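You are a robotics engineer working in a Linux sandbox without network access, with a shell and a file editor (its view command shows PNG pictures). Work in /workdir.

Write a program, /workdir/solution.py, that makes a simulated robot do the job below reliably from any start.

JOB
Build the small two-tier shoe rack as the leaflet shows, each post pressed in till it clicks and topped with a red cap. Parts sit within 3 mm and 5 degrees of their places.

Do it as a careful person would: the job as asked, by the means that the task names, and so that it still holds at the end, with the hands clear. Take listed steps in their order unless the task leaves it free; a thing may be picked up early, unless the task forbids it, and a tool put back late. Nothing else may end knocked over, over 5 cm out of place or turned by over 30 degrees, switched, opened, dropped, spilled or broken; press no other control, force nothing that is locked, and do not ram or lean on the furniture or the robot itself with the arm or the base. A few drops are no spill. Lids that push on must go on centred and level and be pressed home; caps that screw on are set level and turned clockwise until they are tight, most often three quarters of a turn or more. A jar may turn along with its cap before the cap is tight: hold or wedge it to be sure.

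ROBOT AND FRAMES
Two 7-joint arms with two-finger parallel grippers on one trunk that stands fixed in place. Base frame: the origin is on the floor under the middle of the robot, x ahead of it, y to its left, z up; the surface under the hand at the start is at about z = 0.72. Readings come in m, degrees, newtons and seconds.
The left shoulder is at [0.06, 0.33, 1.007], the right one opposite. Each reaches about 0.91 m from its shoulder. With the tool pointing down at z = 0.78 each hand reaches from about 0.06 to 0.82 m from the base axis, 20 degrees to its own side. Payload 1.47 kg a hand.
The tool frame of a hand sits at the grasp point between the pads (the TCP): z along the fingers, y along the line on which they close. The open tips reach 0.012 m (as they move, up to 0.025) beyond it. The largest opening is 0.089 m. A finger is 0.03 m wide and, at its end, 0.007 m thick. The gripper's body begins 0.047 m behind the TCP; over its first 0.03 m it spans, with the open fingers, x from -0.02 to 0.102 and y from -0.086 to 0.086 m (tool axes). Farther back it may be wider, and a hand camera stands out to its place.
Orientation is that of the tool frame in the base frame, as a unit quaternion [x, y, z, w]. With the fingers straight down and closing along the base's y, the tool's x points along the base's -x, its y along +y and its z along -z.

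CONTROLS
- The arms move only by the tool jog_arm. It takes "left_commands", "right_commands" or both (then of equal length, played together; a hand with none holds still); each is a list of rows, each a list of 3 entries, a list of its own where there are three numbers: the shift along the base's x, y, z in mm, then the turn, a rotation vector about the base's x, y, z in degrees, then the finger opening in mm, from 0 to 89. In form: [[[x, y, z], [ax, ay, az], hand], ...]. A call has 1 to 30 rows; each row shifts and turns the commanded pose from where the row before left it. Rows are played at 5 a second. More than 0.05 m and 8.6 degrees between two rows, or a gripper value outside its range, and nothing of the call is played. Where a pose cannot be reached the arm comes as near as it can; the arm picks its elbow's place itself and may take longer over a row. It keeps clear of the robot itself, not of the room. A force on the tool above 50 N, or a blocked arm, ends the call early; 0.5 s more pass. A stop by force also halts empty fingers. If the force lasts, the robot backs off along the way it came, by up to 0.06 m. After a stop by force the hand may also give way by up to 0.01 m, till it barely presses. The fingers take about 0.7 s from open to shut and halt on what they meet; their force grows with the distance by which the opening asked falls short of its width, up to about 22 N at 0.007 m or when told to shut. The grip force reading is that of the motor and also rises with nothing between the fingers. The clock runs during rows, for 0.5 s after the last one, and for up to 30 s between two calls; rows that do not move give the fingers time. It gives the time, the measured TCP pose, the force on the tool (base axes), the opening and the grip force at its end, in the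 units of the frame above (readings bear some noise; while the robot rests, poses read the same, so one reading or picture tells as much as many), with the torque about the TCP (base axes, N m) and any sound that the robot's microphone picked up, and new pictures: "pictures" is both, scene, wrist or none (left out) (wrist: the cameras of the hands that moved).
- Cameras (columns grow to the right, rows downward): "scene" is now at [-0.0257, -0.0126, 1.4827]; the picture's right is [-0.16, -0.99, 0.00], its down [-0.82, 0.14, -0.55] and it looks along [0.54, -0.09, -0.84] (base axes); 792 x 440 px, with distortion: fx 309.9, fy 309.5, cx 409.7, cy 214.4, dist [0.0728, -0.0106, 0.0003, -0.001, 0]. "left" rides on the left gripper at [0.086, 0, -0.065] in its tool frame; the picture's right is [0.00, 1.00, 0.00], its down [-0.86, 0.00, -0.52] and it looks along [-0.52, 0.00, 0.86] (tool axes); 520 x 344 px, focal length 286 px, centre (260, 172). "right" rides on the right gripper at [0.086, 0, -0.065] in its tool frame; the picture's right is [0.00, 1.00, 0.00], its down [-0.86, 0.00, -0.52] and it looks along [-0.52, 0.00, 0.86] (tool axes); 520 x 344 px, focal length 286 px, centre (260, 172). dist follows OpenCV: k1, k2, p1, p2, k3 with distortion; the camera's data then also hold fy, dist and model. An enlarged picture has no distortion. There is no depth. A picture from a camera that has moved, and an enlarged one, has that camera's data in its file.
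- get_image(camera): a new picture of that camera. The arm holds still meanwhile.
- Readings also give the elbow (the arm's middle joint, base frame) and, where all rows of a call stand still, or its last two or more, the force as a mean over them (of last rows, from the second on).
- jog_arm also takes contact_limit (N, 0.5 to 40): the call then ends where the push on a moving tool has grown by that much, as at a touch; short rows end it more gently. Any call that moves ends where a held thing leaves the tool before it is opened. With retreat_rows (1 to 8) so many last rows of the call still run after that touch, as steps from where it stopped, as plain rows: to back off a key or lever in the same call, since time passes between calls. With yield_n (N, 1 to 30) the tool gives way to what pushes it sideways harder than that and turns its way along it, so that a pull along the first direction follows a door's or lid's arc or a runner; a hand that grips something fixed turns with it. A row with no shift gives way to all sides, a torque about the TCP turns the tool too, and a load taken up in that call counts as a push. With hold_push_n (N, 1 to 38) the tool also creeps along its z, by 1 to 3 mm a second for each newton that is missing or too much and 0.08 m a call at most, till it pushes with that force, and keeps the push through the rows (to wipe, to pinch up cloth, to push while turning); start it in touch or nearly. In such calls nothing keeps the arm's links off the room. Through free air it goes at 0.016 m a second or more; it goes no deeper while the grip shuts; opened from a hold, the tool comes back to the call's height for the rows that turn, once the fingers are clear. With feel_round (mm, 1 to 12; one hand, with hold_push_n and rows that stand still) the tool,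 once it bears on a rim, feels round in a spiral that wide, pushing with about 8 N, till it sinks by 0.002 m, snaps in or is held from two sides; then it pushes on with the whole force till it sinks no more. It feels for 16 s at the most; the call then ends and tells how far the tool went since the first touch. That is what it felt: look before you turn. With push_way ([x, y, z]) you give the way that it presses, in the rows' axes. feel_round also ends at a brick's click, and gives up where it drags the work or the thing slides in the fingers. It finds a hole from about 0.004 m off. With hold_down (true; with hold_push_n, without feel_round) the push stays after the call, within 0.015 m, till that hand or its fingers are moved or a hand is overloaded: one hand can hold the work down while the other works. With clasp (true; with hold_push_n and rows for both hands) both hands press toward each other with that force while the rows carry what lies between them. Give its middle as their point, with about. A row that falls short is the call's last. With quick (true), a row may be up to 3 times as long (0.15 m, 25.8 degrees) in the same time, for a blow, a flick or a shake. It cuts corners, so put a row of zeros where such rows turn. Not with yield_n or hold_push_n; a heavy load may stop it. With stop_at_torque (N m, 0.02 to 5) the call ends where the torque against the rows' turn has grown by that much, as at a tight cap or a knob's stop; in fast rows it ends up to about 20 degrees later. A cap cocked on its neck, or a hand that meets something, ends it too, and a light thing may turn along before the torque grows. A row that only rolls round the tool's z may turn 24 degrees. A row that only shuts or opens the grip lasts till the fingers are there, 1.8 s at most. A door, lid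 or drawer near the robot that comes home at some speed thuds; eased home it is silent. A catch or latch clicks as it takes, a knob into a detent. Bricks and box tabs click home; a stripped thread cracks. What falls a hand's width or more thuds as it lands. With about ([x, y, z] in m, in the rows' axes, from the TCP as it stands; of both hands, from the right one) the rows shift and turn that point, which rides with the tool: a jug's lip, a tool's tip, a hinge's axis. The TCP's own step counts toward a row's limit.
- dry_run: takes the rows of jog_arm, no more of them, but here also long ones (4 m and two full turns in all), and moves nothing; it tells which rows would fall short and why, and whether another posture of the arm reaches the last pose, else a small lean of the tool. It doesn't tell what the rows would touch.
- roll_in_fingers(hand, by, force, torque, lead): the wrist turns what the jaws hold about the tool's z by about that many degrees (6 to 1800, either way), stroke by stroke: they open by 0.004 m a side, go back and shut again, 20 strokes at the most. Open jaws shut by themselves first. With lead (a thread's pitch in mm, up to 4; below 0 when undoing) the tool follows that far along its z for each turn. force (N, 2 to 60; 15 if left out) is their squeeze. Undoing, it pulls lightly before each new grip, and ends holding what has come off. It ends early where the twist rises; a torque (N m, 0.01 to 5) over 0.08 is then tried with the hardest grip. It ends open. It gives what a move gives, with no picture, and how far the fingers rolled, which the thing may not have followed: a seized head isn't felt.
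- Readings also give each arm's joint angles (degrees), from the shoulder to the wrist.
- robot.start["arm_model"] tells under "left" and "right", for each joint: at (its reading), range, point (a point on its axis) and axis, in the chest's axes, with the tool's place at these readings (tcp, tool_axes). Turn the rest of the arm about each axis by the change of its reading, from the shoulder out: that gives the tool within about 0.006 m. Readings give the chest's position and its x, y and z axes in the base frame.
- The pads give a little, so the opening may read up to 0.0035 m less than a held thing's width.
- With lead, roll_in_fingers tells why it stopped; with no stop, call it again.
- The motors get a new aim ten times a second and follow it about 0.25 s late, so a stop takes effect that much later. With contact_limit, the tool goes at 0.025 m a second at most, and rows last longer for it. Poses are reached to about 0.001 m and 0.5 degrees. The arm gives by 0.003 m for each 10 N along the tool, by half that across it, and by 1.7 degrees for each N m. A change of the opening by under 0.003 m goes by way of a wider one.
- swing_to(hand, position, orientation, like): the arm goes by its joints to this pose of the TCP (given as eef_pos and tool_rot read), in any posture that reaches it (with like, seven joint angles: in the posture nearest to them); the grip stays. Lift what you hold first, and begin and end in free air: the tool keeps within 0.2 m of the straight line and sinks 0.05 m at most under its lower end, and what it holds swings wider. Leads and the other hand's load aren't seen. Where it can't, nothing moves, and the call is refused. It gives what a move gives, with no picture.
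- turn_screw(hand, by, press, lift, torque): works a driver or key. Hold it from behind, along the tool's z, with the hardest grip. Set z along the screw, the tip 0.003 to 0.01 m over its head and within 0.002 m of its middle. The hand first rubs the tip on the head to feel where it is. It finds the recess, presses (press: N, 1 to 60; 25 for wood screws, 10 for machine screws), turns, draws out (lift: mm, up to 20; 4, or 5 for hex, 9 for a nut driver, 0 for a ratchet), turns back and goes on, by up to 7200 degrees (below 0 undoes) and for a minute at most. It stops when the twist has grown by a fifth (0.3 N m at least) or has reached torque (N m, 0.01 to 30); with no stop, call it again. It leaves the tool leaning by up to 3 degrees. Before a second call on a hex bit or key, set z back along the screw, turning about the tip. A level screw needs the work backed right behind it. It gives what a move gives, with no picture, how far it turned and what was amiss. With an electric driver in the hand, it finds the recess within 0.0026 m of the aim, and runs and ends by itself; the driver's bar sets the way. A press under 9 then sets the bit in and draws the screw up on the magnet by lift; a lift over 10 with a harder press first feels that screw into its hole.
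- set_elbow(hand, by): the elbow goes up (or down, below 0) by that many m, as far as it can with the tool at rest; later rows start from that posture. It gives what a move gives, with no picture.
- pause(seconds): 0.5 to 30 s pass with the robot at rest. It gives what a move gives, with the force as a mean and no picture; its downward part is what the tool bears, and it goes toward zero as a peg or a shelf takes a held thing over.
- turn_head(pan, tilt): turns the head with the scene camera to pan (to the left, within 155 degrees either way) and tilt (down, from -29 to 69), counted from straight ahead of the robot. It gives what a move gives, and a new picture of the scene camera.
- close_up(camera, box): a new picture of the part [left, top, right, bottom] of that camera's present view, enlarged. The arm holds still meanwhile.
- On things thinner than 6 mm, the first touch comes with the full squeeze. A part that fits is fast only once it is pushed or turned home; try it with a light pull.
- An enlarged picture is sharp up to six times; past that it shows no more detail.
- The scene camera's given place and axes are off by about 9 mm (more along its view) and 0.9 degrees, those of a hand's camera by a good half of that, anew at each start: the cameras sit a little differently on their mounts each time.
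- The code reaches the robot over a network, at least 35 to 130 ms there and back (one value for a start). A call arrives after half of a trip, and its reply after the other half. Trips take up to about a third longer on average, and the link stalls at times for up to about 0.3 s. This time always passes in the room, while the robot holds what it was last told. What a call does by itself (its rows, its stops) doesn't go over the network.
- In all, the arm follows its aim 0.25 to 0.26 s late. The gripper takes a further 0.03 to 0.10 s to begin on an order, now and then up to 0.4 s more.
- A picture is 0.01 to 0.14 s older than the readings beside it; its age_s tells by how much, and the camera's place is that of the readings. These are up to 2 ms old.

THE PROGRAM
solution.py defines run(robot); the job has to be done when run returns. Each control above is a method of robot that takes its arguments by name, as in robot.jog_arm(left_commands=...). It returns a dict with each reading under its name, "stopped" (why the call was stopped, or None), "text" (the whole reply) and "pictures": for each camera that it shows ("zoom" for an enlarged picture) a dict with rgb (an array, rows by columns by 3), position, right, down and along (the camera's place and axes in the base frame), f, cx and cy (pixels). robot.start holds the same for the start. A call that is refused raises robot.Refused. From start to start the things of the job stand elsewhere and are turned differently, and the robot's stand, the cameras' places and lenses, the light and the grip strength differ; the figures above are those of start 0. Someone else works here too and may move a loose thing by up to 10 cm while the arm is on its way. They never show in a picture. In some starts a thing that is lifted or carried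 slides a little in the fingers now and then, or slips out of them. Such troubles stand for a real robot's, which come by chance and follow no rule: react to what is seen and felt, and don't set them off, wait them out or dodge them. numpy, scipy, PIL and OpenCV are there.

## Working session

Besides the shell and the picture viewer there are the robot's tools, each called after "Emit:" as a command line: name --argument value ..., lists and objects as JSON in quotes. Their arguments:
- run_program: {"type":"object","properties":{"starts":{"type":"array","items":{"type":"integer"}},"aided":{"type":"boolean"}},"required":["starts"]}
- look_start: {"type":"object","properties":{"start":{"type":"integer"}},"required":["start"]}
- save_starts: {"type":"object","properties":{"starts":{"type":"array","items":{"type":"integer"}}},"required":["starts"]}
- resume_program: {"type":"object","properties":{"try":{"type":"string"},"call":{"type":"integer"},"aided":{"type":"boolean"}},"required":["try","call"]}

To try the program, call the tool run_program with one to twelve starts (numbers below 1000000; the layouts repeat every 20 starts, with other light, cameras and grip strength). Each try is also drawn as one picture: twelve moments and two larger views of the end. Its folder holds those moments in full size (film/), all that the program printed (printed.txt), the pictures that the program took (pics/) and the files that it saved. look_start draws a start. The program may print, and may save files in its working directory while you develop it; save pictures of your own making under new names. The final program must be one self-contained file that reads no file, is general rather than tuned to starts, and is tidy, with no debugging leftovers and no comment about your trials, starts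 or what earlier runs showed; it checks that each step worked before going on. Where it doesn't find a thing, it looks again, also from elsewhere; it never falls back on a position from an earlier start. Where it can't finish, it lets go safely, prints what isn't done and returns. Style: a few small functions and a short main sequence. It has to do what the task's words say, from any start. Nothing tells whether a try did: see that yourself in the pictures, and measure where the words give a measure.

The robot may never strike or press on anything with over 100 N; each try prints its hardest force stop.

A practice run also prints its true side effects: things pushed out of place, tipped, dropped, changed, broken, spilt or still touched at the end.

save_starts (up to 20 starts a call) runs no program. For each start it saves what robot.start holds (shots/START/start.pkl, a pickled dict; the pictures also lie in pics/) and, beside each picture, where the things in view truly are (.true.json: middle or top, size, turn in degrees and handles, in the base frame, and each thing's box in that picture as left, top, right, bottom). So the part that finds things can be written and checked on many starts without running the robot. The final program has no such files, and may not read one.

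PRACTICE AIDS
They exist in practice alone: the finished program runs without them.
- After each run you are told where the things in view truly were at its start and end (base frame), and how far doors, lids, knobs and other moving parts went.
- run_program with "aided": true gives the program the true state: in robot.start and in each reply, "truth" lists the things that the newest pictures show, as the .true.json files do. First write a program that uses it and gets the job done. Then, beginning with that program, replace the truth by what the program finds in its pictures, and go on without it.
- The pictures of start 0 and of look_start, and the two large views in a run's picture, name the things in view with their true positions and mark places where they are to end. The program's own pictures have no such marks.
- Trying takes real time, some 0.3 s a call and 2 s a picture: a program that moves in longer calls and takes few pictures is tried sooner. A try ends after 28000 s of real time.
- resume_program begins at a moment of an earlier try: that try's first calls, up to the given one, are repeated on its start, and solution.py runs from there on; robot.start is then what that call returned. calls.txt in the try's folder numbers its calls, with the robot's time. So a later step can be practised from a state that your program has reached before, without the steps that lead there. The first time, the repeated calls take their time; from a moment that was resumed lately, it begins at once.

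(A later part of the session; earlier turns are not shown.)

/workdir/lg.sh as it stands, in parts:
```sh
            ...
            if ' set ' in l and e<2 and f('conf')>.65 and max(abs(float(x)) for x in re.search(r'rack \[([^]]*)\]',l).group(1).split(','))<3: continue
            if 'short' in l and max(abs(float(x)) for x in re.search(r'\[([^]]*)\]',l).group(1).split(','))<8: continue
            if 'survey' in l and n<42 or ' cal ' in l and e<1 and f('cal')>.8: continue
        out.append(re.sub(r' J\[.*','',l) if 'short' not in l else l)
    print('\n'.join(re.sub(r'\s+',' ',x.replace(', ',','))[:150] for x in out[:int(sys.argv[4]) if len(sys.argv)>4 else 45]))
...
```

```bash
cd /workdir; cat src/6_job.py; cat wrap.py
```

```text
# ---------------------------------------------------------------- the job

FIRM_GRIP = (0.0007, 0.0002, 0.0015, 0.1, 0.4, 0.1)  # how well a held part's pose is known
SLID_GRIP = (0.008, 0.0003, 0.008, 0.2, 8, 0.2)      # and once it has slid or swung between the pads
ATTEMPTS = 8                                         # setbacks allowed for one seat


@dataclass
class Load:
    """A part in the fingers."""
    hand: Hand
    part: Part
    grip: np.ndarray   # its pose in the tool's frame
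    place: np.ndarray  # where it lay
    grasp: np.ndarray  # the tool's pose as it was gripped


class Builder:
    def __init__(self, robot):
        self.rig = Rig(robot)
        self.bench = Bench(self.rig)
        self.planner = Planner(self.bench)
        self.load = None

    def travel(self, hand, end):
        """Brings one hand to a pose at travel height, with the other one out of the way."""
        for other in self.rig.hands:
            if other is not hand:
                self.park(other)
        arrived = hand.move(*self.planner.way(hand, end, self.load))
        self.check_load()
        if not arrived:
            raise Setback("the arm was stopped on its way")

    def rise(self, hand):
        lift = self.planner.high_enough(hand.pose)
        if lift > 0.005:
            hand.move(shifted(hand.pose, lift * Z), step=0.02)

    def park(self, hand):
        if distance(hand.pose, hand.rest) > 0.03:
            self.rise(hand)
            hand.move(*self.planner.way(hand, hand.rest))
            hand.unfold()

    def check_load(self):
        if self.load and not self.load.hand.holds(self.load.part.kind):
            name, self.load = self.load.part.kind.name, None
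            raise Setback(f"a {name} is not in the fingers")

    def rack_view(self, camera, extra=()):
        corners = apply(self.bench.rack, box((-0.13, 0.13), (-0.165, 0.165), (0, 0.2)))
        return self.bench.note_clutter(self.rig.view(camera, [*corners, *extra]), rack=False)

    def locate_rack(self):
        """Turns the head until it finds the lower tier."""
        for pan, tilt in ((0, 55), (25, 50), (-25, 50), (0, 40), (0, 66)):
            self.rig.call("turn_head", pan=pan, tilt=tilt)
            whole = View(self.rig.pictures["scene"], pose())
            middle = whole.point_at(whole.centre, BOARD_HEIGHT)
            view = self.rig.view("scene", box((-0.3, 0.3), (-0.45, 0.45), (0,)) + middle)
            if self.bench.find_rack(view, grid(middle, 0.33, 0.45, BOARD_HEIGHT + 0.012)):
                self.bench.origin = self.bench.rack
                return self.bench.find_leaflet(self.rig.view("scene", self.bench.area()))
        raise Setback("the lower tier was not found")

    def prepare(self):
        """Clears the view, finds the rack and calibrates the three cameras on it."""
        bench, rig = self.bench, self.rig
        for hand in rig.hands:
            here = hand.pose
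            hand.move(shifted(here, (min(0.4 - here[0, 3], 0), 0, max(1.07 - here[2, 3], 0))))
            hand.unfold()
        rig.mounts = {camera: pose() for camera in rig.mounts}
        self.locate_rack()
        views = [self.rack_view("scene")]
        for hand in rig.hands:
            views += self.views_round_rack(hand)
        self.park(rig.hands[-1])
        slack = {"left": (0.005, 0.5), "right": (0.005, 0.5), "scene": (0.01, 1)}
        if bench.calibrate(views, slack, (0.015, 0.015, 0.0003, 0.02, 0.02, 2),
                           (0.03, 0.006, 0.004, 0.002, 0.0012, 0.0012),
                           [bench.rack_edges(view) for view in views]) < 0.65:
            raise Setback("the cameras do not agree on the rack")
        bench.origin = bench.rack
        bench.find_leaflet(rig.view("scene", bench.area()))

    def views_round_rack(self, hand):
        """Pictures of the rack from all round, by turns slanted and from above."""
        tools, costs = self.planner.viewpoints(hand, self.bench.rack[:3, 3] + 0.02 * Z)
        twists, tilts = hand.posture(tools)[2], np.degrees(np.arcsin(tools[:, 2, 0]))
        views = []
        for twist, tilt in ((-130, -12), (-65, 30), (0, -12), (65, 30), (130, -12)):
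            self.travel(hand, tools[np.argmin(costs + abs(twists - twist) / 40 + abs(tilts - tilt) / 12)])
            views.append(self.rack_view(hand.side))
        return views

    def look_around(self, kind, thorough):
        """Surveys the bench with the scene camera and, while such parts are missing, the hands'."""
        bench = self.bench
        for hand in self.rig.hands:
            self.park(hand)
        for sideways in ((-0.62, 0.02), (-0.08, 0.56)):
            bench.survey(self.rig.view("scene", bench.area(sideways)))
        for y, x in product((-0.42, -0.22, 0, 0.22, 0.42), (-0.12, 0.08)):
            if not bench.loose_parts(kind) or thorough and bench.missing(kind):
                point = apply(bench.origin, [(x, y, 0)])[0]
                hand = self.face(self.rig.hand("left" if point[1] > 0 else "right"), point,
                                 standoff=0.4)
                if hand:
                    bench.survey(self.rig.view(hand.side, box(*[(-1, 1)] * 3) + point))

    def face(self, preferred, point, near=None, **options):
        """Points a hand's camera at a spot. Gives the hand that did, or None if neither can."""
        near, choices = preferred.pose if near is None else near, []
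        for hand in self.rig.hands:
            tools, costs = self.planner.viewpoints(hand, point, **options)
            costs += [norm(turn_between(near, tool)) / 120 for tool in tools] if hand is preferred else 2
            choices.append((costs.min(), hand, tools[costs.argmin()]))
        cost, hand, tool = min(choices, key=lambda choice: choice[0])
        if np.isfinite(cost):
            hand.asked = WIDE_OPEN
            self.travel(hand, tool)
            return hand
        return None

    def part_view(self, camera, part, margin=0.015):
        corners = np.vstack([part.balls()[:, :3] + shift for shift in box(*[(-1, 1)] * 3)
                             * (part.kind.radius + margin)])
        return self.bench.note_clutter(self.rig.view(camera, corners), but=part)

    def examine(self, plan):
        """Takes a close look at the part from two sides before it is gripped."""
        part, hand, views = plan.part, plan.hand, []
        for _ in range(2):
            hand = self.face(hand, part.pose[:3, 3], plan.grasp, part=part, unlike=views)
            if not hand:
                raise Setback(f"no way to look at a {part.kind.name}")
            views.append(self.part_view(hand.side, part, 0.025))
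        sight = part.pose[:3, 3] - self.rig.pictures["scene"]["position"]
        best = None, 0.62
        for shift in 0.011 * np.array([0 * X, -sight / sight[2], sight / sight[2], X, -X, Y, -Y]):
            seen, share = refit(Part(part.kind, shifted(part.pose, shift)), views, self.bench.board)
            if share > best[1] and max(belief(seen, view) for view in views) > 0.5:
                best = seen, share
            if best[1] > 0.85:
                break
        if best[0]:
            part.pose = best[0].pose
            return
        self.bench.loose.remove(part)
        self.bench.refuted.append(part)
        raise Setback(f"a {part.kind.name} is not where it was")

    def still_there(self, hand, part):
        """A last look before the fingers go down. A rod's tips show only to the scene camera."""
        camera, slack = ("scene", 0.003) if part.kind is ROD else (hand.side, 0.001)
        views = [self.part_view(camera, part)]
        frame = fit(part.shape, part.pose, views, (slack,) * 3 + (0.5,) * 3)
        hidden = part.kind is ROD and not any(views[0].shows(end[None]) for end in part.spine()[::2])
        return hidden or support(part.shape, frame, views) > 0.3

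    def pick(self, plan):
        hand, part, grasp = plan.hand, plan.part, plan.grasp
        kind = part.kind
        _, (clear,), (high,) = self.planner.approaches(hand, grasp[None], kind,
                                                       self.bench.balls(but=part))
        hand.asked = kind.opening
        self.travel(hand, high)
        above = shifted(grasp, 0.03 * Z)
        hand.move(clear if clear[2, 3] > above[2, 3] else above, step=0.025)
        hand.settle(above)
        if not self.still_there(hand, part):
            hand.move(high, step=0.025)
            raise Setback(f"a {kind.name} has moved")
        if not hand.lower(0.03, force=4, step=0.003):
            hand.move(shifted(hand.pose, 0.001 * Z))
        if hand.pose[2, 3] - grasp[2, 3] > kind.slack:
            hand.move(clear, high, step=0.025)
            raise Setback(f"the fingers did not get down beside a {kind.name}")
        hand.fingers(0)
        self.bench.loose.remove(part)
        self.load = Load(hand, part, centred(inv(hand.pose) @ part.pose), part.pose, hand.pose)
        if not hand.holds(kind):
            hand.fingers(kind.opening)
        hand.move(clear, step=0.008)
        hand.move(high, step=0.025)
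        self.check_load()

    def measure_load(self):
        """Sees how the part sits in the fingers, and whether the rack has moved."""
        hand, part, grip = self.load.hand, self.load.part, self.load.grip
        kind, tool = part.kind, hand.pose
        part.pose = tool @ grip
        views = [self.rack_view("scene", part.balls()[:, :3] + 0.03 * Z), self.rack_view(hand.side)]
        for view in views:
            view.cluttered |= view.mask_of(part.bodies(), 4)
        self.bench.follow_rack(views)
        views = [self.bench.note_clutter(views[0])]
        if kind is not ROD:
            views.append(self.part_view(hand.side, part))
        pads = tool @ pose(0.013 * Z)
        part.pose, share = best_fit(kind.shape, [part.pose], views, FIRM_GRIP, axes=pads)
        slides = sorted(product((0, 0.012, -0.012, 0.03, -0.03), (0, 0.01), (0, 6, -6, 14, -14)),
                        key=lambda slide: norm(np.multiply(slide, (100, 100, 0.15))))
        starts = [pads @ pose((x, 0, z), swing * Y) @ inv(pads) @ tool @ grip for x, z, swing in slides]
        slid = best_fit(kind.shape, starts[:1 if share > 0.7 else None], views, SLID_GRIP, 0.75, axes=pads)
        if slid[1] > share + 0.12:
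            part.pose, share = slid
        self.check_load()
        if share < 0.4:
            raise Setback(f"the {kind.name} in the fingers was not made out")
        if kind is RAIL and notch_evidence(part.pose, views) < -0.2:
            raise Setback("the rail is the wrong way round")
        self.load.grip = inv(tool) @ part.pose

    def landing(self, frame, near=None):
        """The tool poses that bring the held part to this pose: at it, just clear, and high above."""
        load = self.load
        goals = equivalents(load.part.kind, [frame])
        cost, *poses = self.planner.landing(load.hand, load.part, load.grip, goals, near)
        if not np.isfinite(cost):
            raise Setback(f"the {load.part.kind.name} cannot be brought to its place as it is held")
        return poses

    def set_in(self, seat):
        """Puts the held part into a seat of the rack and presses it home."""
        hand, kind, bench = self.load.hand, self.load.part.kind, self.bench
        in_sight = tool_turn(180) if kind is CAP else None  # the gripper then hides it least
        for attempt in range(4):
            tool, clear, high = self.landing(bench.rack @ kind.seats[seat], in_sight)
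            aside = (bench.rack[:3, 3] - tool[:3, 3]) * (0, 0.35, 0) * (kind is POST)
            self.travel(hand, shifted(high, aside))
            self.measure_load()
            tool, clear, high = self.landing(bench.rack @ kind.seats[seat], hand.pose)
            self.travel(hand, high)
            hand.settle(shifted(tool, (kind.engage + 0.004) * Z))
            self.check_load()
            self.rig.sounds.clear()
            if self.slides_in(tool, feel=attempt > 0) and self.pressed_home(tool):
                return self.release(clear, high)
            hand.move(clear, high, step=0.008)
            self.check_load()
        raise Setback(f"a {kind.name} would not go in")

    def slides_in(self, tool, feel):
        """Lowers the held part gently to near this tool pose, easing it in where it catches."""
        hand, kind = self.load.hand, self.load.part.kind

        def caught():
            return hand.pose[2, 3] - tool[2, 3] > (0.004 if kind is ROD else 0.006)

        if hand.lower(0.012, force=kind.push - 2, step=0.001):
            hand.lower(kind.engage - 0.007, force=kind.push - 1, step=0.002)
        for ease in (False, True, True):
            if ease and caught():
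                hand.press(kind.push, slide=self.way_to_give())
            sinking = True
            while caught() and sinking:
                sinking = hand.press(kind.push)
        if caught() and feel and kind is not ROD:
            hand.press(kind.push, feel_round=3)
        return not caught()

    def way_to_give(self):
        """How a caught part should shift: as a chamfer pushes it; a rod also away from its high end."""
        hand = self.load.hand
        shift = np.clip(0.0004 * hand.reading("contact_force") * (1, 1, 0), -0.002, 0.002)
        if self.load.part.kind is ROD:
            axis = (hand.pose @ self.load.grip)[:3, 0]
            lever = axis @ np.cross(Z, hand.reading("ft_torque"))
            shift -= 0.003 * np.clip(lever / 0.12, -1, 1) * axis
        return shift

    def pressed_home(self, tool):
        hand, kind = self.load.hand, self.load.part.kind
        for force in (kind.push, 2 * kind.push):
            hand.press(force)
            clicked = any("snap" in sound or "click" in sound for sound in self.rig.sounds)
            if clicked if kind is POST else hand.pose[2, 3] - tool[2, 3] < 0.0025:
                return True
        return False

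    def release(self, clear, high):
        """Takes the weight off the part, opens the fingers and rises."""
        hand, kind, self.load = self.load.hand, self.load.part.kind, None
        hand.play([(0.00025 * max(hand.reading("contact_force")[2] - 1, 0) * Z, 0 * Z)])
        hand.fingers(kind.opening)
        hand.move(shifted(hand.pose, (clear[2, 3] - hand.pose[2, 3]) * Z), high, step=0.02)

    def set_down(self, place):
        """Lays the held part down in this pose."""
        hand, part, grip = self.load.hand, self.load.part, self.load.grip
        tool, clear, high = self.landing(place, self.load.grasp)
        self.travel(hand, high)
        hand.settle(clear)
        hand.lower(clear[2, 3] - tool[2, 3] + 0.004, force=3, step=0.002)
        self.bench.loose.append(Part(part.kind, hand.pose @ grip))
        self.release(clear, high)

    def put_back(self):
        """Returns a held part to where it lay: as it was last seen to be held, or else as gripped."""
        if self.load:
            self.rise(self.load.hand)
            with suppress(Setback):
                self.set_down(self.load.place)
        if self.load:
            self.load.grip = inv(self.load.grasp) @ self.load.place
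            self.set_down(self.load.place)

    def free_places(self, part):
        """Poses in which the part could rest on the board beside the rack, the roomiest first."""
        kind, balls = part.kind, self.bench.balls(but=part)
        spots = [(-0.163, y, 90) for y in np.arange(-0.21, 0.22, 0.07)]
        spots += [(x, y, 0) for x in (-0.06, 0) for y in (-0.215, -0.245, -0.275)]
        stances = [pose(), HALF_TURN] + [UPRIGHT] * (kind is CAP)
        height = 0.011 if kind is RAIL else kind.radius
        frames = np.array([self.bench.origin @ pose((x, y, height), yaw * Z) @ stance
                           for x, y, yaw in spots for stance in stances])
        gaps = box_gaps(frames, [((-kind.half, kind.half), *[(-kind.radius, kind.radius)] * 2)], balls)
        return [frames[k] for k in np.argsort(-np.minimum(gaps, 0.04), kind="stable") if gaps[k] > 0.012]

    def choose(self, kind, seat, parts):
        """A plan that brings one of the parts to the seat, or else to a place on the way there."""
        hands = self.rig.hands
        goals = equivalents(kind, [self.bench.rack @ kind.seats[seat]])
        best = self.planner.plan(parts, goals, hands), None
        cost = best[0].cost if best[0] else np.inf
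        for part in parts if cost > 4 else []:
            others, self.bench.loose = self.bench.loose, [p for p in self.bench.loose if p is not part]
            for place in self.free_places(part):
                onward = self.planner.plan([Part(kind, place)], goals, hands)
                first = onward and self.planner.plan([part], equivalents(kind, [place]), hands)
                if first and first.cost + onward.cost + 1 < cost:
                    best, cost = (first, place), first.cost + onward.cost + 1
            self.bench.loose = others
        if best[0] is None:
            self.bench.refuted.clear()
            raise Setback(f"no {kind.name} was found that can be taken")
        return best

    def confirm(self, hand, kind, seat):
        """Looks, from up to three sides, whether a seat is filled; measures the rack anew with it."""
        bench, entry = self.bench, (kind, seat)
        bench.built += [entry] * (entry not in bench.built)
        point = (bench.rack @ kind.seats[seat])[:3, 3] - 0.04 * Z * (kind is POST)
        for turn in (0, 120, 120):
            hand = self.face(hand, point, pose(turn=turn * Z) @ hand.pose) or hand
            views = [self.rack_view("scene"), self.rack_view(hand.side)]
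            if bench.follow_rack(views) > 0.8:
                bench.calibrate(views, {"scene": (0.001, 0.1)}, FLAT_SLACK, (0.002, 0.0012))
            if bench.seated(kind, seat, views) > 0.5:
                return True
        bench.built.remove(entry)
        return False

    def add_part(self, kind, seat):
        """Takes one part a stage further: into its seat or, where need be, to a better place."""
        plan, _ = self.choose(kind, seat, self.bench.loose_parts(kind))
        self.examine(plan)
        plan, stop = self.choose(kind, seat, [plan.part])
        self.pick(plan)
        if stop is not None:
            return self.set_down(stop)
        self.set_in(seat)
        if not self.confirm(plan.hand, kind, seat):
            raise Setback(f"a {kind.name} does not sit in its place")

    def review(self):
        """Checks the record of what is built, closely wherever the scene camera disagrees."""
        bench = self.bench
        for hand in self.rig.hands:
            self.park(hand)
        views = [self.rack_view("scene")]
        bench.follow_rack(views)
        for kind, seat in bench.built + [bench.next_seat()] * bool(bench.next_seat()):
            if (bench.seated(kind, seat, views) > 0.45) != ((kind, seat) in bench.built):
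                self.confirm(self.rig.hand("left" if kind.seats[seat][1, 3] > 0 else "right"),
                             kind, seat)

    def persist(self, step):
        """Runs step(number of setbacks so far) until it gets through, or has failed too often."""
        for setbacks in range(ATTEMPTS + 1):
            self.planner.variety = min(0.3 * setbacks, 1.5)
            try:
                self.put_back()
                return step(setbacks)
            except Setback as setback:
                if setbacks == ATTEMPTS:
                    raise
                print(f"Trying again: {setback}.")

    def fill(self, kind, seat, setbacks):
        """Works at one seat for as long as it is the next, looking round first where that is due."""
        if setbacks or seat == 0 or not self.bench.loose_parts(kind):
            self.review()
            if self.bench.next_seat() == (kind, seat):
                self.look_around(kind, thorough=kind is POST or setbacks > 1)
        for _ in range(3):
            if self.bench.next_seat() != (kind, seat):
                return
            self.add_part(kind, seat)

    def build(self):
        self.persist(lambda _: self.prepare())
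        for _ in range(2 * sum(len(kind.seats) for kind in STEPS)):
            if not self.bench.next_seat():
                self.persist(lambda _: self.review())
            if not self.bench.next_seat():
                return
            self.persist(partial(self.fill, *self.bench.next_seat()))

    def finish(self):
        """Leaves the hands empty and clear, and says how far the job got."""
        with suppress(Setback):
            self.put_back()
        if self.load:
            hand, above = self.load.hand, shifted(self.load.grasp, 0.2 * Z)
            hand.move(above)
            hand.lower(0.2, force=3, step=0.004)
            self.release(above, above)
        for hand in self.rig.hands if self.bench.origin is not None else ():
            self.park(hand)
        left = [f"{len(self.bench.open_seats(kind))} {kind.name}(s)" for kind in STEPS
                if self.bench.open_seats(kind)]
        print("Not fitted: " + ", ".join(left) if left else "The shoe rack is built.")


def run(robot):
    builder = Builder(robot)
    try:
        builder.build()
    except Setback as reason:
        print(f"Stopped: {reason}.")
    builder.finish()
"""Development wrapper: logs calls, estimates against the truth, and overlays."""
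import pickle,time,traceback,os,numpy as np,cv2,rack
from rack import *
OUT=None; CALLS=[]; TRUTH={}; N=[0]; T=[0]; DIR='.'; B=[None]; LAST={}
KIND={k.name:k for k in STEPS}
def log(*a):
    OUT.write(f'{N[0]:3d} {T[0]:4.0f} '+' '.join(str(x) for x in a)+'\n'); OUT.flush()
def state(b):
    c=b.bench
    return dict(rack=c.rack,origin=c.origin,leaflet=c.leaflet,built=[(k.name,s) for k,s in c.built],loose=[(p.kind.name,p.pose.copy()) for p in c.loose],mounts=dict(b.rig.mounts),
                load=b.load and (b.load.part.kind.name,b.load.grip.copy(),b.load.hand.side,b.load.place.copy(),b.load.grasp.copy()),asked=[h.asked for h in b.rig.hands])
def restore(b,s):
    c=b.bench; c.rack,c.origin,c.leaflet=s['rack'],s['origin'],s['leaflet']; c.built=[(KIND[k],i) for k,i in s['built']]; c.loose=[Part(KIND[k],p) for k,p in s['loose']]; b.rig.mounts=s['mounts']
    L=s['load'] and (s['load']+('left',pose(),pose()))[:5]; b.load=L and Load(b.rig.hand(L[2]),Part(KIND[L[0]],pose()),L[1],L[3],L[4])
    for h,a in zip(b.rig.hands,s['asked']): h.asked=a
def slim(r):
    r=dict(r); P={}
    for k,v in (r.get('pictures') or {}).items():
        os.makedirs(f'{DIR}/v',exist_ok=True); cv2.imwrite(f'{DIR}/v/{N[0]:03d}_{k}.jpg',v['rgb'][...,::-1],[1,97,cv2.IMWRITE_JPEG_SAMPLING_FACTOR,cv2.IMWRITE_JPEG_SAMPLING_FACTOR_444]); P[k]={a:b for a,b in v.items() if a!='rgb'}
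    r['pictures']=P; return r
class Proxy:
    def __init__(s,robot): s.r=robot; s.start=robot.start; s.Refused=robot.Refused; CALLS.append(('start',{},slim(robot.start),None))
    def __getattr__(s,name):
        def f(**k):
            st=B[0] and state(B[0])
            try: r=getattr(s.r,name)(**k)
            except s.Refused as e: N[0]+=1; log('  REFUSED',name,str(e)[:200]); CALLS.append((name,k,{},st)); raise
            N[0]+=1; T[0]=r.get('time',T[0]); CALLS.append((name,k,slim(r),st))
            if r.get('pictures') and 'truth' in r: TRUTH['t']=r['truth']
            odd=[l for l in r['text'].split('\n') if l and not l.startswith(('left_','right_','left joints','right joints','time','chest','head')) and 'has an f' not in l and 'as much as was asked' not in l and l!='heard: snap' and 'since the first touch' not in l]
            if odd: log('  !',name,' | '.join(odd)[:230])
            if N[0]%50==0: pickle.dump(CALLS,open(f'{DIR}/calls.pkl','wb'))
            return r
        return f
def mm(v): return np.round(np.array(v)*1000,1).tolist()
def err(name,T):
    L=[t for t in TRUTH.get('t',[]) if name in t['name']]
    if not L: return ''
    t=min(L,key=lambda t:norm(np.array(t['centre'])-T[:3,3])); d=T[:3,3]-t['centre']+((0,0,.021) if name=='tier' else 0*Z)
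    return f"err{mm(d)}"+(f" y{t['yaw']:.0f}" if name in('rail','rod') else '')+(f" t{t['tilt']}" if t['tilt'] and name!='rod' else '')
def desc(T):
    el=np.degrees(np.arcsin(np.clip(T[2,0],-1,1)))
    return f'{np.round(T[:3,3]*1000).astype(int).tolist()}'+(f' az{np.degrees(np.arctan2(T[1,0],T[0,0])):.1f}' if abs(el)<80 else '')+f' el{el:.0f}'
def tool(T): return f'yaw{(np.degrees(np.arctan2(-T[0,1],T[1,1])))%360:.0f} tilt{np.degrees(np.arcsin(T[2,0])):.0f}'+(f' roll{np.degrees(np.arcsin(T[2,1])):.0f}' if abs(T[2,1])>.05 else '')
def J(h): return 'J'+str(np.round(h.reading('joint angles')).astype(int).tolist()).replace(' ','')
def draw(items,v,g=.7):
    im=(255*(v.rgb[...,::-1]/255.)**g).astype(np.uint8).copy(); im[v.covered>0]=im[v.covered>0]*.75+(50,0,0)
    for shape,T in items:
        seen=inv(v.pose)@T; e=match_edges(shape,v,seen,.002); ok=(abs(e.misfit(v,seen))<np.maximum(.0008,e.scale))&(e.strength>0)
        for p,o in zip(v.pixels(apply(seen,e.points)),ok): cv2.circle(im,tuple(np.round(p*16).astype(int)),14,(0,255,0) if o else (255,0,255),-1,cv2.LINE_AA,4)
    return im
def save(tag,items,views):
    for k,v in enumerate(views): cv2.imwrite(f'{DIR}/dbg_{N[0]:03d}_{tag}{k}.jpg',draw(items,v))
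def hook(owner,name,after=None,before=None,always=None):
    f=getattr(owner,name)
    def g(*a,**k):
        if before: before(*a,**k)
        try: r=f(*a,**k)
        except Setback:
            if always: always(*a,**k)
            raise
        if after: after(r,*a,**k)
        return r
    setattr(owner,name,g)
def install():
    Kind.__repr__=lambda k:k.name; Shape.__repr__=lambda k:"shape"; np.set_printoptions(legacy="1.25",suppress=True)
    hook(View,'__init__',lambda r,v,p,m:setattr(v,'rgb',p['rgb']))
    hook(Builder,'__init__',lambda r,b,*a:B.__setitem__(0,b))
    hook(rack,'support',lambda r,shape,frame,views,among=None,*a:among or LAST.update(s=r,shape=shape,frame=frame,views=views))
    hook(Setback,'__init__',lambda r,s,m:log('SETBACK',m))
    def cal(r,b,views,ms,*a):
        if len(ms)>1 or r<.65: log('  cal',f'{r:.2f}',mm(b.rack[:3,3]),desc(b.rack),err('tier',b.rack),{c[0]:mm(b.rig.mounts[c][:3,3]) for c in ms} if len(ms)>1 else ''); save('cal',[(b.rack_shape(),b.rack)],views)
    hook(Bench,'calibrate',cal)
    hook(Bench,'find_leaflet',lambda r,b,v:support(LEAFLET,b.leaflet,[v])>.8 or log('  leaflet',desc(b.leaflet),f"{LAST['s']:.2f}"))
    def sur0(b,v): LAST['loose']=list(b.loose)
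    def sur(r,b,v,*a):
        f=lambda p:f"{p.kind.name}{np.round(p.pose[:2,3]*1000).astype(int).tolist()}".replace(' ','')+(f'{np.degrees(np.arctan2(p.pose[1,0],p.pose[0,0])):.0f}' if p.kind is RAIL else '')
        log('survey',v.camera,*['+'+f(p) for p in b.loose if p not in LAST['loose']],*['-'+f(p) for p in LAST['loose'] if p not in b.loose],'missing',[b.missing(k) for k in STEPS])
        v.cluttered=v.mask([]); save('survey',[(p.shape,p.pose) for p in b.loose],[v])
    hook(Bench,'survey',sur,sur0)
    def ch(r,b,k,s,parts): LAST['choice']=f"{k.name} {s} {r[0].hand.side} {r[0].cost:.2f} {desc(r[0].part.pose)} {tool(r[0].grasp)} {'' if r[1] is None else 'via '+desc(r[1])}"
    hook(Builder,'choose',ch)
    hook(rack,'refit',lambda r,p,views,*a:len(views)>1 and LAST.update(lv=views))
    def ex0(b,p):
        q=p.part; v=LAST.get('lv',[]); LAST['seen']=f"look {support(q.shape,q.pose,v):.2f} {err(q.kind.name,q.pose)}"; save('look',[(q.shape,q.pose)],v)
    hook(Builder,'examine',lambda r,b,p:ex0(b,p),None,lambda b,p:(ex0(b,p),log('  ',LAST['choice'],LAST['seen'])))
    hook(Builder,'pick',lambda r,b,p:log('  picked',LAST['last'],p.hand.reading('opening'),J(p.hand)),lambda b,p:log('PICK',LAST['choice'],LAST['seen']))
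    def ml0(b): LAST['grip']=b.load.grip.copy()
    def ml(r,b):
        if not b.load: return
        p=b.load.part; h=b.load.hand; g=inv(h.pose)@p.pose; v=LAST['views']
        log('  held',*[f'{support(p.kind.shape,p.pose,[x]):.2f}' for x in v],'slid',mm(g[:3,3]-LAST['grip'][:3,3]),f"{turn_between(LAST['grip'],g)[1]:.1f}",err(p.kind.name,p.pose),tool(h.pose),J(h))
        save('held',[(p.kind.shape,p.pose)],v)
    hook(Builder,'measure_load',ml,ml0,lambda b:ml(0,b))
    hook(Hand,'lower',lambda r,h,d,force,step:r or log('    touch',mm(h.pose[2,3]),force))
    def mv(r,h,*t,**k):
        if not r or distance(h.pose,t[-1])>.004: log('    short',h.side,mm(h.pose[:3,3]-t[-1][:3,3]),f'{norm(turn_between(h.pose,t[-1])):.1f}',J(h))
    hook(Hand,'move',mv)
    hook(Builder,'pressed_home',lambda r,b,t:LAST.update(pr=f"{r} {mm(b.load.hand.pose[:3,3]-t[:3,3])} F{b.load.hand.reading('contact_force').tolist()}") or r or log('  pressed',LAST['pr']))
    def sd(r,b,k,s,views):
        if len(views)==1: LAST.setdefault('rev',[]).append(f'{k.name[:2]}{r:.2f}'); return
        log('  set',LAST.pop('pr',''),'conf',f"{r:.2f}",err(k.name,b.rack@k.seats[s]),'rack',mm(b.rack[:2,3]-b.origin[:2,3])); save('conf',[(k.shape,LAST['frame'])],LAST['views'])
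    hook(Bench,'seated',sd)
    hook(Builder,'review',lambda r,b:log('review',*[x for x in LAST.pop('rev',[]) if float(x[2:])<.7]))
    def fr(r,b,views):
        e=err('tier',b.rack)
        if r<.75 or (e and max(map(abs,eval(e.split(']')[0][3:]+']')[:2]))>1.6): log('  follow',f'{r:.2f}',e); save('fol',[(b.rack_shape(),b.rack)],views)
    hook(Bench,'follow_rack',fr)
    hook(Hand,'press',lambda r,h,f,*a,**k:LAST.get('z',0)-h.pose[2,3]>.003 and log('    pressed on',mm(LAST['z']-h.pose[2,3]),k),lambda h,f,*a,**k:LAST.update(z=h.pose[2,3]))
    def st(r,b,h,p):
        LAST['last']=f"last {LAST['s']:.2f}"
        save('last',[(p.shape,LAST['frame'])],LAST['views'])
    hook(Builder,'still_there',st)
def run(robot,main=None):
    global OUT
    OUT=open(f'{DIR}/log.txt','w'); install(); t=time.time(); c=time.process_time()
    try: (main or rack.run)(Proxy(robot))
    except Exception: log(traceback.format_exc()[-1500:]); print('CRASH')
    finally:
        log('END real',round(time.time()-t),'cpu',round(time.process_time()-c)); pickle.dump(CALLS,open(f'{DIR}/calls.pkl','wb'))
```

```bash
cd /workdir; ./lg.sh 018; cat cl.py; cat off.py; cat res.py
```

```text
== runs/018_start20
 36 65 review po0.17
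169 240 review ra0.03
180 256 touch 765.9 4
206 294 PICK rail 1 right 0.81 [385,-471,735] az-4.9 el0 yaw175 tilt-0 look 0.67 err[3.2,-1.8,-7.2] y85
221 313 held 0.99 0.86 slid [-1.0,0.5,-6.0] -0.7 err[2.0,-0.3,-1.3] y90 t1 yaw180 tilt-0
237 337 review ro0.24
296 419 touch 909.5 4
358 506 touch 911.1 4
368 519 review ro0.64 ro0.64 ro0.64 ro0.64 ca0.00
413 585 SETBACK a cap has moved
415 591 review ro0.67 ro0.67 ro0.64 ro0.64 ca0.00
416 591 survey scene +cap[327,-299] -cap[299,-249] missing [0,0,0,0]
508 718 touch 946.0 8
509 720 pressed on 5.6 {}
510 722 pressed on 6.2 {}
519 732 review ro0.64 ro0.64 ro0.64 ro0.64
519 732 END real 658 cpu 58
== runs/018_start25
 35 70 leaflet [668,33,724] az0.3 el-29 0.26
 36 70 review po0.15
111 189 PICK post 2 right 0.63 [599,-325,811] el90 yaw180 tilt-0 look 0.96 err[-1.0,0.1,-1.6]
175 265 review ra0.00
202 298 touch 942.8 5
203 300 pressed on 6.5 {}
204 302 pressed on 19.6 {}
205 304 pressed on 6.6 {}
247 361 review ro0.16
374 536 review ro0.57 ro0.61 ro0.64 ro0.64 ca0.00
428 613 held 0.67 1.00 slid [0.3,-0.4,-3.5] -0.0 err[0.5,0.1,1.0] yaw180 tilt-0
509 737 review ro0.57 ro0.64 ro0.64 ro0.61
509 737 END real 668 cpu 50
== runs/018_start28
import pickle,sys,numpy as np
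np.set_printoptions(legacy="1.25",suppress=True)
C=pickle.load(open(f'/workdir/runs/{sys.argv[1]}/calls.pkl','rb'))
for n in range(int(sys.argv[2]),int(sys.argv[3])+1):
    c=C[n]; r=c[2]
    if c[0]!='jog_arm': continue
    s=[k for k in c[1] if 'commands' in k][0].split('_')[0]
    a=[(len(v),np.round(np.sum([x[0] for x in v],0),1).tolist()) if 'commands' in k else v for k,v in c[1].items() if k!='push_way']
    print(n,str([a,np.round(np.array(r[s+'_eef_pos'])*1000,1).tolist(),r.get(s+'_contact_force'),r.get(s+'_ft_torque'),r[s+'_opening'],r.get('heard') or '']).replace(' ','')[1:-1])
"""Offline replay helpers."""
import pickle,sys,time,wrap,rack
from wrap import *
wrap.OUT=sys.stdout; wrap.DIR='/tmp'; install()
class Run:
    def __init__(s,name):
        s.d='/workdir/runs/'+name; s.C=pickle.load(open(s.d+'/calls.pkl','rb'))
    def reply(s,n):
        r=dict(s.C[n][2]); r['pictures']={k:dict(v,rgb=cv2.imread(f'{s.d}/v/{n:03d}_{k}.jpg')[...,::-1].copy()) for k,v in (r.get('pictures') or {}).items()}
        return r
    def at(s,n,state=None):
        """A builder as it was just before call n, whose robot replays the calls from n on."""
        class Rb:
            start=s.reply(0); Refused=RuntimeError; k=n
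            def __getattr__(r,name):
                def f(**a):
                    while s.C[r.k][0]!=name: r.k+=1
                    r.k+=1; wrap.N[0]=r.k-1; return s.reply(r.k-1)
                return f
        b=Builder(Rb())
        for i in range(1,n):
            b.rig.readings.update(s.C[i][2])
            if s.C[i][0]=='turn_head': b.rig.pictures.update(s.reply(i)['pictures'])
            if 'truth' in s.C[i][2] and s.C[i][2].get('pictures'): TRUTH['t']=s.C[i][2]['truth']
        restore(b,s.C[state or n][3]); return b
    def view(s,n,b=None):
        b=b or s.at(n); b.rig.robot.k=n; return b.rig.view(s.C[n][1]['camera'],[(0.5,0,.7),(.4,.1,.7)])
"""Resume helper: resumed(robot,'011_start9',293,fn) runs fn(builder) from just after that call."""
import sys,pickle,wrap,rack,cv2
from wrap import *
def resumed(robot,name,n,fn,state_n=None):
    d='/workdir/runs/'+name; C=pickle.load(open(d+'/calls.pkl','rb'))
    def reply(i):
        r=dict(C[i][2]); r['pictures']={k:dict(v,rgb=cv2.imread(f'{d}/v/{i:03d}_{k}.jpg')[...,::-1].copy()) for k,v in (r.get('pictures') or {}).items()}
        return r
    def main(p):
        now=p.start; p.start=reply(0); b=Builder(p); wrap.N[0]=n
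        for i in range(1,n+1):
            b.rig.readings.update(C[i][2])
            if C[i][0]=='turn_head': b.rig.pictures.update(reply(i)['pictures'])
        b.rig.readings.update({k:v for k,v in now.items() if k!='pictures'})
        restore(b,C[state_n or n+1][3]); wrap.CALLS[:]=C[:n+1]
        fn(b)
    wrap.run(robot,main)Traceback (most recent call last):
  File "<stdin>", line 19, in <module>
AttributeError: 'NoneType' object has no attribute 'group'
```

```bash
cd /workdir; sed -i "s/if 'short' in l and max/if '  short' in l and max/; s/if 'short' not in l else l/if '  short' not in l else l/" lg.sh; ./lg.sh 018_start28; grep -n -B3 'stopped on' runs/018_start28/log.txt | cut -c1-260 | head -60
```

```text
== runs/018_start28
 36 67 review po0.09
 42 84 SETBACK a post is not where it was
 42 84 post 0 left 1.12 [292,-275,813] el90 yaw135 tilt-0 look 0.41 err[1.9,0.2,-0.0]
 45 95 review po0.09
 46 95 survey scene +post[292,-275] missing [0,0,0,0]
 67 129 held 1.00 0.85 slid [-0.8,-0.4,1.7] 0.2 err[-0.6,1.0,-1.8] yaw135 tilt-0
116 194 set True [-0.7,0.1,0.3] F[-2.1,-4.5,9.6] conf 0.77 err[1.1,-0.2,-2.2] rack [0.9,0.1]
174 263 touch 922.7 7
175 265 pressed on 14.1 {}
184 277 review ra0.00
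190 286 PICK rail 0 left 0.88 [410,-140,740] az-179.6 el0 yaw180 tilt-0 look 0.87 err[-0.1,-0.3,-1.5] y-90
254 371 review ro0.05
386 546 review ro0.68 ro0.68 ca0.00
421 591 follow 0.70 err[1.0,0.6,-0.1]
421 591 set True [1.2,-0.5,-0.2] F[-4.1,-2.8,10.8] conf 0.64 err[-0.6,0.2,-0.3] rack [1.7,-0.1]
440 619 held 0.67 0.86 slid [0.2,0.0,1.1] -0.0 err[0.1,-0.2,-1.7] t1 yaw180 tilt-0
458 646 ! jog_arm right hand out of reach,approached as far as the arm can: row 5 (row 5: the arm would meet the other arm; short by 0.012 m and 4.0 d
458 646 short right [-4.3,-32.3,0.3] 11.1 J[-53,-24,118,102,24,60,-25]
458 646 SETBACK the arm was stopped on its way
458 646 cap 2 right 1.31 [226,155,742] el90 yaw255 tilt-0 look 0.00 err[-0.7,0.3,0.0]
461 655 review ro0.68 ro0.68 ca0.00
466 664 ! jog_arm right hand out of reach,approached as far as the arm can: row 5 (row 5: the arm would meet the other arm; short by 0.006 m and 4.0 d
466 664 short right [40.2,-10.5,1.8] 31.7 J[35,10,42,109,-3,56,-42]
466 664 SETBACK the arm was stopped on its way
466 664 cap 2 right 1.33 [227,155,742] el90 yaw285 tilt-0 look 0.00 err[-0.0,0.2,-0.0]
468 670 review ro0.68 ro0.68 ro0.67 ca0.00
473 680 ! jog_arm right hand out of reach,approached as far as the arm can: row 3 (row 3: the arm would meet the other arm; short by 0.003 m and 1.0 d
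473 680 short right [46.0,-26.6,1.9] 12.9 J[83,8,-13,108,16,63,-87]
473 680 SETBACK the arm was stopped on its way
473 680 cap 2 right 1.38 [227,155,742] el90 yaw345 tilt-0 look 0.00 err[-0.0,0.2,-0.0]
476 688 review ro0.68 ro0.68 ro0.67 ca0.00
481 696 ! jog_arm right hand out of reach,approached as far as the arm can: row 6 (row 6: the arm would meet the other arm; short by 0.016 m and 5.0 d
481 696 short right [6.2,-12.5,-0.2] 5.1 J[53,18,27,97,-7,64,-35]
481 696 SETBACK the arm was stopped on its way
481 696 cap 2 right 1.31 [227,155,742] el90 yaw300 tilt-0 look 0.00 err[-0.0,0.2,-0.0]
483 702 review ro0.68 ro0.68 ca0.00
488 711 ! jog_arm right hand out of reach,approached as far as the arm can: row 5 (row 5: the arm would meet the other arm; short by 0.01 m and 4.0 de
488 711 short right [-3.8,-28.5,0.4] 10.6 J[30,20,50,101,-18,59,3]
488 711 SETBACK the arm was stopped on its way
488 711 cap 2 right 1.38 [227,155,742] el90 yaw270 tilt-0 look 0.00 err[0.0,0.2,-0.1]
490 716 review ro0.68 ro0.68 ca0.00
525 765 follow 0.75 err[-0.3,0.7,-0.4]
537 784 touch 765.3 4
539 787 SETBACK the fingers did not get down beside a cap
542 793 review po0.67 ro0.68 ro0.68 ro0.67 ca0.00
71-454  635   set True [1.5, -0.2, -1.2] F[-1.7, 1.5, 9.8] conf 0.74 err[0.2, 0.5, -0.7] rack [1.6, 0.5]
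72-458  646   ! jog_arm right hand out of reach, approached as far as the arm can: row 5 (row 5: the arm would meet the other arm; short by 0.012 m and 4.0 degrees)
73-458  646     short right [-4.3, -32.3, 0.3] 11.1 J[-53,-24,118,102,24,60,-25]
74:458  646 SETBACK the arm was stopped on its way
--
78-463  655 survey scene missing [0, 0, 0, 0]
79-466  664   ! jog_arm right hand out of reach, approached as far as the arm can: row 5 (row 5: the arm would meet the other arm; short by 0.006 m and 4.0 degrees)
80-466  664     short right [40.2, -10.5, 1.8] 31.7 J[35,10,42,109,-3,56,-42]
81:466  664 SETBACK the arm was stopped on its way
--
85-470  670 survey scene missing [0, 0, 0, 0]
86-473  680   ! jog_arm right hand out of reach, approached as far as the arm can: row 3 (row 3: the arm would meet the other arm; short by 0.003 m and 1.0 degrees)
87-473  680     short right [46.0, -26.6, 1.9] 12.9 J[83,8,-13,108,16,63,-87]
88:473  680 SETBACK the arm was stopped on its way
--
92-478  688 survey scene missing [0, 0, 0, 0]
93-481  696   ! jog_arm right hand out of reach, approached as far as the arm can: row 6 (row 6: the arm would meet the other arm; short by 0.016 m and 5.0 degrees)
94-481  696     short right [6.2, -12.5, -0.2] 5.1 J[53,18,27,97,-7,64,-35]
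95:481  696 SETBACK the arm was stopped on its way
--
99-485  702 survey scene missing [0, 0, 0, 0]
100-488  711   ! jog_arm right hand out of reach, approached as far as the arm can: row 5 (row 5: the arm would meet the other arm; short by 0.01 m and 4.0 degrees)
101-488  711     short right [-3.8, -28.5, 0.4] 10.6 J[30,20,50,101,-18,59,3]
102:488  711 SETBACK the arm was stopped on its way
```

```bash
cd /workdir; python3 - <<'F'
import pickle,numpy as np
C=pickle.load(open('runs/018_start28/calls.pkl','rb'))
for n in (455,456,457,458,464,465,466,473,481,488):
    r=C[n][2]
    print(n,C[n][0],[k for k in C[n][1]], {k:r[k] for k in r if k.endswith(('eef_pos','elbow','tool_rot'))})
print(C[458][2]['text'])
print(C[0][2]['arm_model']['left'])
F
grep -h 'meet\|out of reach' runs/01[5-8]*/log.txt | cut -c1-230 | sed 's/[0-9.]\+/N/g' | sort | uniq -c | sort -rn | head -20; grep -c 'stopped on' runs/017*/printed.txt
```

```text
455 jog_arm ['left_commands'] {'left_eef_pos': [0.2498, 0.6212, 1.051], 'left_tool_rot': [0.865, 0.502, -0.001, 0.004], 'left_elbow': [-0.038, 0.3078, 1.2868], 'right_eef_pos': [0.2494, -0.6192, 1.047], 'right_tool_rot': [0.865, -0.501, -0.002, 0.001], 'right_elbow': [-0.0473, -0.3096, 1.2839]}
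456 jog_arm ['right_commands'] {'left_eef_pos': [0.2501, 0.6214, 1.0504], 'left_tool_rot': [0.865, 0.502, -0.001, 0.003], 'left_elbow': [-0.0386, 0.3089, 1.2902], 'right_eef_pos': [0.2099, 0.1238, 0.9742], 'right_tool_rot': [0.835, 0.485, 0.224, -0.128], 'right_elbow': [-0.0622, -0.3116, 1.2782]}
457 close_up ['camera', 'box'] {}
458 jog_arm ['right_commands'] {'left_eef_pos': [0.2501, 0.6214, 1.0505], 'left_tool_rot': [0.866, 0.501, -0.001, 0.002], 'left_elbow': [-0.0386, 0.3089, 1.2902], 'right_eef_pos': [0.222, 0.2136, 0.9696], 'right_tool_rot': [0.751, 0.657, 0.06, -0.036], 'right_elbow': [0.0151, -0.1892, 1.2658]}
464 jog_arm ['right_commands'] {'left_eef_pos': [0.2501, 0.6213, 1.0506], 'left_tool_rot': [0.865, 0.502, 0.0, 0.002], 'left_elbow': [-0.04, 0.3073, 1.2869], 'right_eef_pos': [0.2257, 0.1814, 0.9729], 'right_tool_rot': [0.699, 0.703, 0.091, -0.092], 'right_elbow': [0.0946, -0.2694, 1.2977]}
465 close_up ['camera', 'box'] {}
466 jog_arm ['right_commands'] {'left_eef_pos': [0.2502, 0.6213, 1.0505], 'left_tool_rot': [0.865, 0.502, 0.0, 0.002], 'left_elbow': [-0.04, 0.3073, 1.2869], 'right_eef_pos': [0.1888, 0.1899, 0.9711], 'right_tool_rot': [0.504, 0.861, 0.05, -0.051], 'right_elbow': [0.1081, -0.2524, 1.2889]}
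473 jog_arm ['right_commands'] {'left_eef_pos': [0.2502, 0.6212, 1.0506], 'left_tool_rot': [0.865, 0.501, -0.001, 0.002], 'left_elbow': [-0.038, 0.3089, 1.2869], 'right_eef_pos': [0.1945, 0.1738, 0.9712], 'right_tool_rot': [0.26, 0.959, 0.027, -0.109], 'right_elbow': [0.0854, -0.2409, 1.2915]}
481 jog_arm ['right_commands'] {'left_eef_pos': [0.2501, 0.6213, 1.0506], 'left_tool_rot': [0.865, 0.502, -0.001, 0.002], 'left_elbow': [-0.0389, 0.3098, 1.2863], 'right_eef_pos': [0.1879, 0.2211, 0.9691], 'right_tool_rot': [0.527, 0.849, 0.021, -0.023], 'right_elbow': [0.1233, -0.209, 1.2729]}
488 jog_arm ['right_commands'] {'left_eef_pos': [0.2502, 0.6214, 1.0506], 'left_tool_rot': [0.865, 0.501, 0.0, 0.003], 'left_elbow': [-0.0397, 0.3103, 1.2862], 'right_eef_pos': [0.2232, 0.2173, 0.9697], 'right_tool_rot': [0.749, 0.659, 0.058, -0.033], 'right_elbow': [0.1534, -0.2298, 1.2687]}
time: 646.0
left_eef_pos: [0.2501, 0.6214, 1.0505]
left_tool_rot: [0.866, 0.501, -0.001, 0.002]
left_contact_force: [0.2, -0.2, 0.2]
left_ft_torque: [0.02, -0.04, -0.04]
left_opening: 0.0883
left_finger_force: 0.0
left_joint angles: [-25.4, -28.6, -24.9, 127.4, -11.7, 79.3, 14.8]
left_elbow: [-0.0386, 0.3089, 1.2902]
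right_eef_pos: [0.222, 0.2136, 0.9696]
right_tool_rot: [0.751, 0.657, 0.06, -0.036]
right_contact_force: [-0.6, 0.4, -0.5]
right_ft_torque: [0.0, 0.01, -0.01]
right_opening: 0.0887
right_finger_force: 0.3
right_joint angles: [-53.3, -23.5, 118.2, 102.1, 24.5, 60.1, -25.2]
right_elbow: [0.0151, -0.1892, 1.2658]
right hand out of reach, approached as far as the arm can: row 5 (row 5: the arm would meet the other arm; short by 0.012 m and 4.0 degrees)
right joints allow a turn about the tool's z of: [0.0, -50.0]
chest position: [-0.0001, -0.0001, 1.0071]
chest axes: [[1.0, 0.0001, 0.0], [-0.0001, 1.0, 0.0], [0.0, 0.0, 1.0]]
head pan, tilt: [0.0, 55.0]
{'at': [16.34, -3.01, 1.35, 116.85, 0.07, 66.16, -162.32], 'range': [[-175.0, 175.0], [-116.0, 118.0], [-175.0, 175.0], [-3.0, 181.0], [-175.0, 175.0], [-95.0, 178.0], [-175.0, 175.0]], 'point': [[0.06, 0.33, 0.0], [0.06, 0.33, 0.0], [0.0452, 0.3343, 0.2926], [0.0952, 0.3184, 0.2954], [0.4235, 0.2138, 0.2278], [0.4235, 0.2138, 0.2278], [0.4959, 0.1907, 0.1308]], 'axis': [[0.0, 0.0, -1.0], [0.2814, 0.9596, 0.0], [0.0505, -0.0148, -0.9986], [0.3039, 0.9527, 0.0012], [-0.8716, 0.2775, 0.4041], [0.3034, 0.9529, 0.0], [0.0, 0.0, 1.0]], 'slides': [False, False, False, False, False, False, False], 'tcp': [0.4959, 0.1907, -0.019], 'tool_axes': [[-1.0, -0.0003, 0.0], [-0.0003, 1.0, 0.0], [0.0, 0.0, -1.0]]}
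      7  N  N   ! jog_arm left hand out of reach, approached as far as the arm can: row N (row N: the arm would meet the other arm; short by N m and N degrees)
      7  N   N   ! jog_arm left hand out of reach, approached as far as the arm can: row N (row N: the arm would meet the other arm; short by N m and N degrees)
      5 N  N   ! jog_arm right hand out of reach, approached as far as the arm can: row N (row N: the arm would meet the other arm; short by N m and N degrees)
      1   N   N   ! jog_arm left hand out of reach, approached as far as the arm can: row N (row N: the arm would meet the other arm; short by N m and N degrees)
runs/017_start20/printed.txt:3
runs/017_start21/printed.txt:3
runs/017_start22/printed.txt:1
runs/017_start25/printed.txt:0
runs/017_start28/printed.txt:6
runs/017_start29/printed.txt:0
runs/017_start30/printed.txt:0
runs/017_start32/printed.txt:2
runs/017_start33/printed.txt:0
runs/017_start38/printed.txt:0
```

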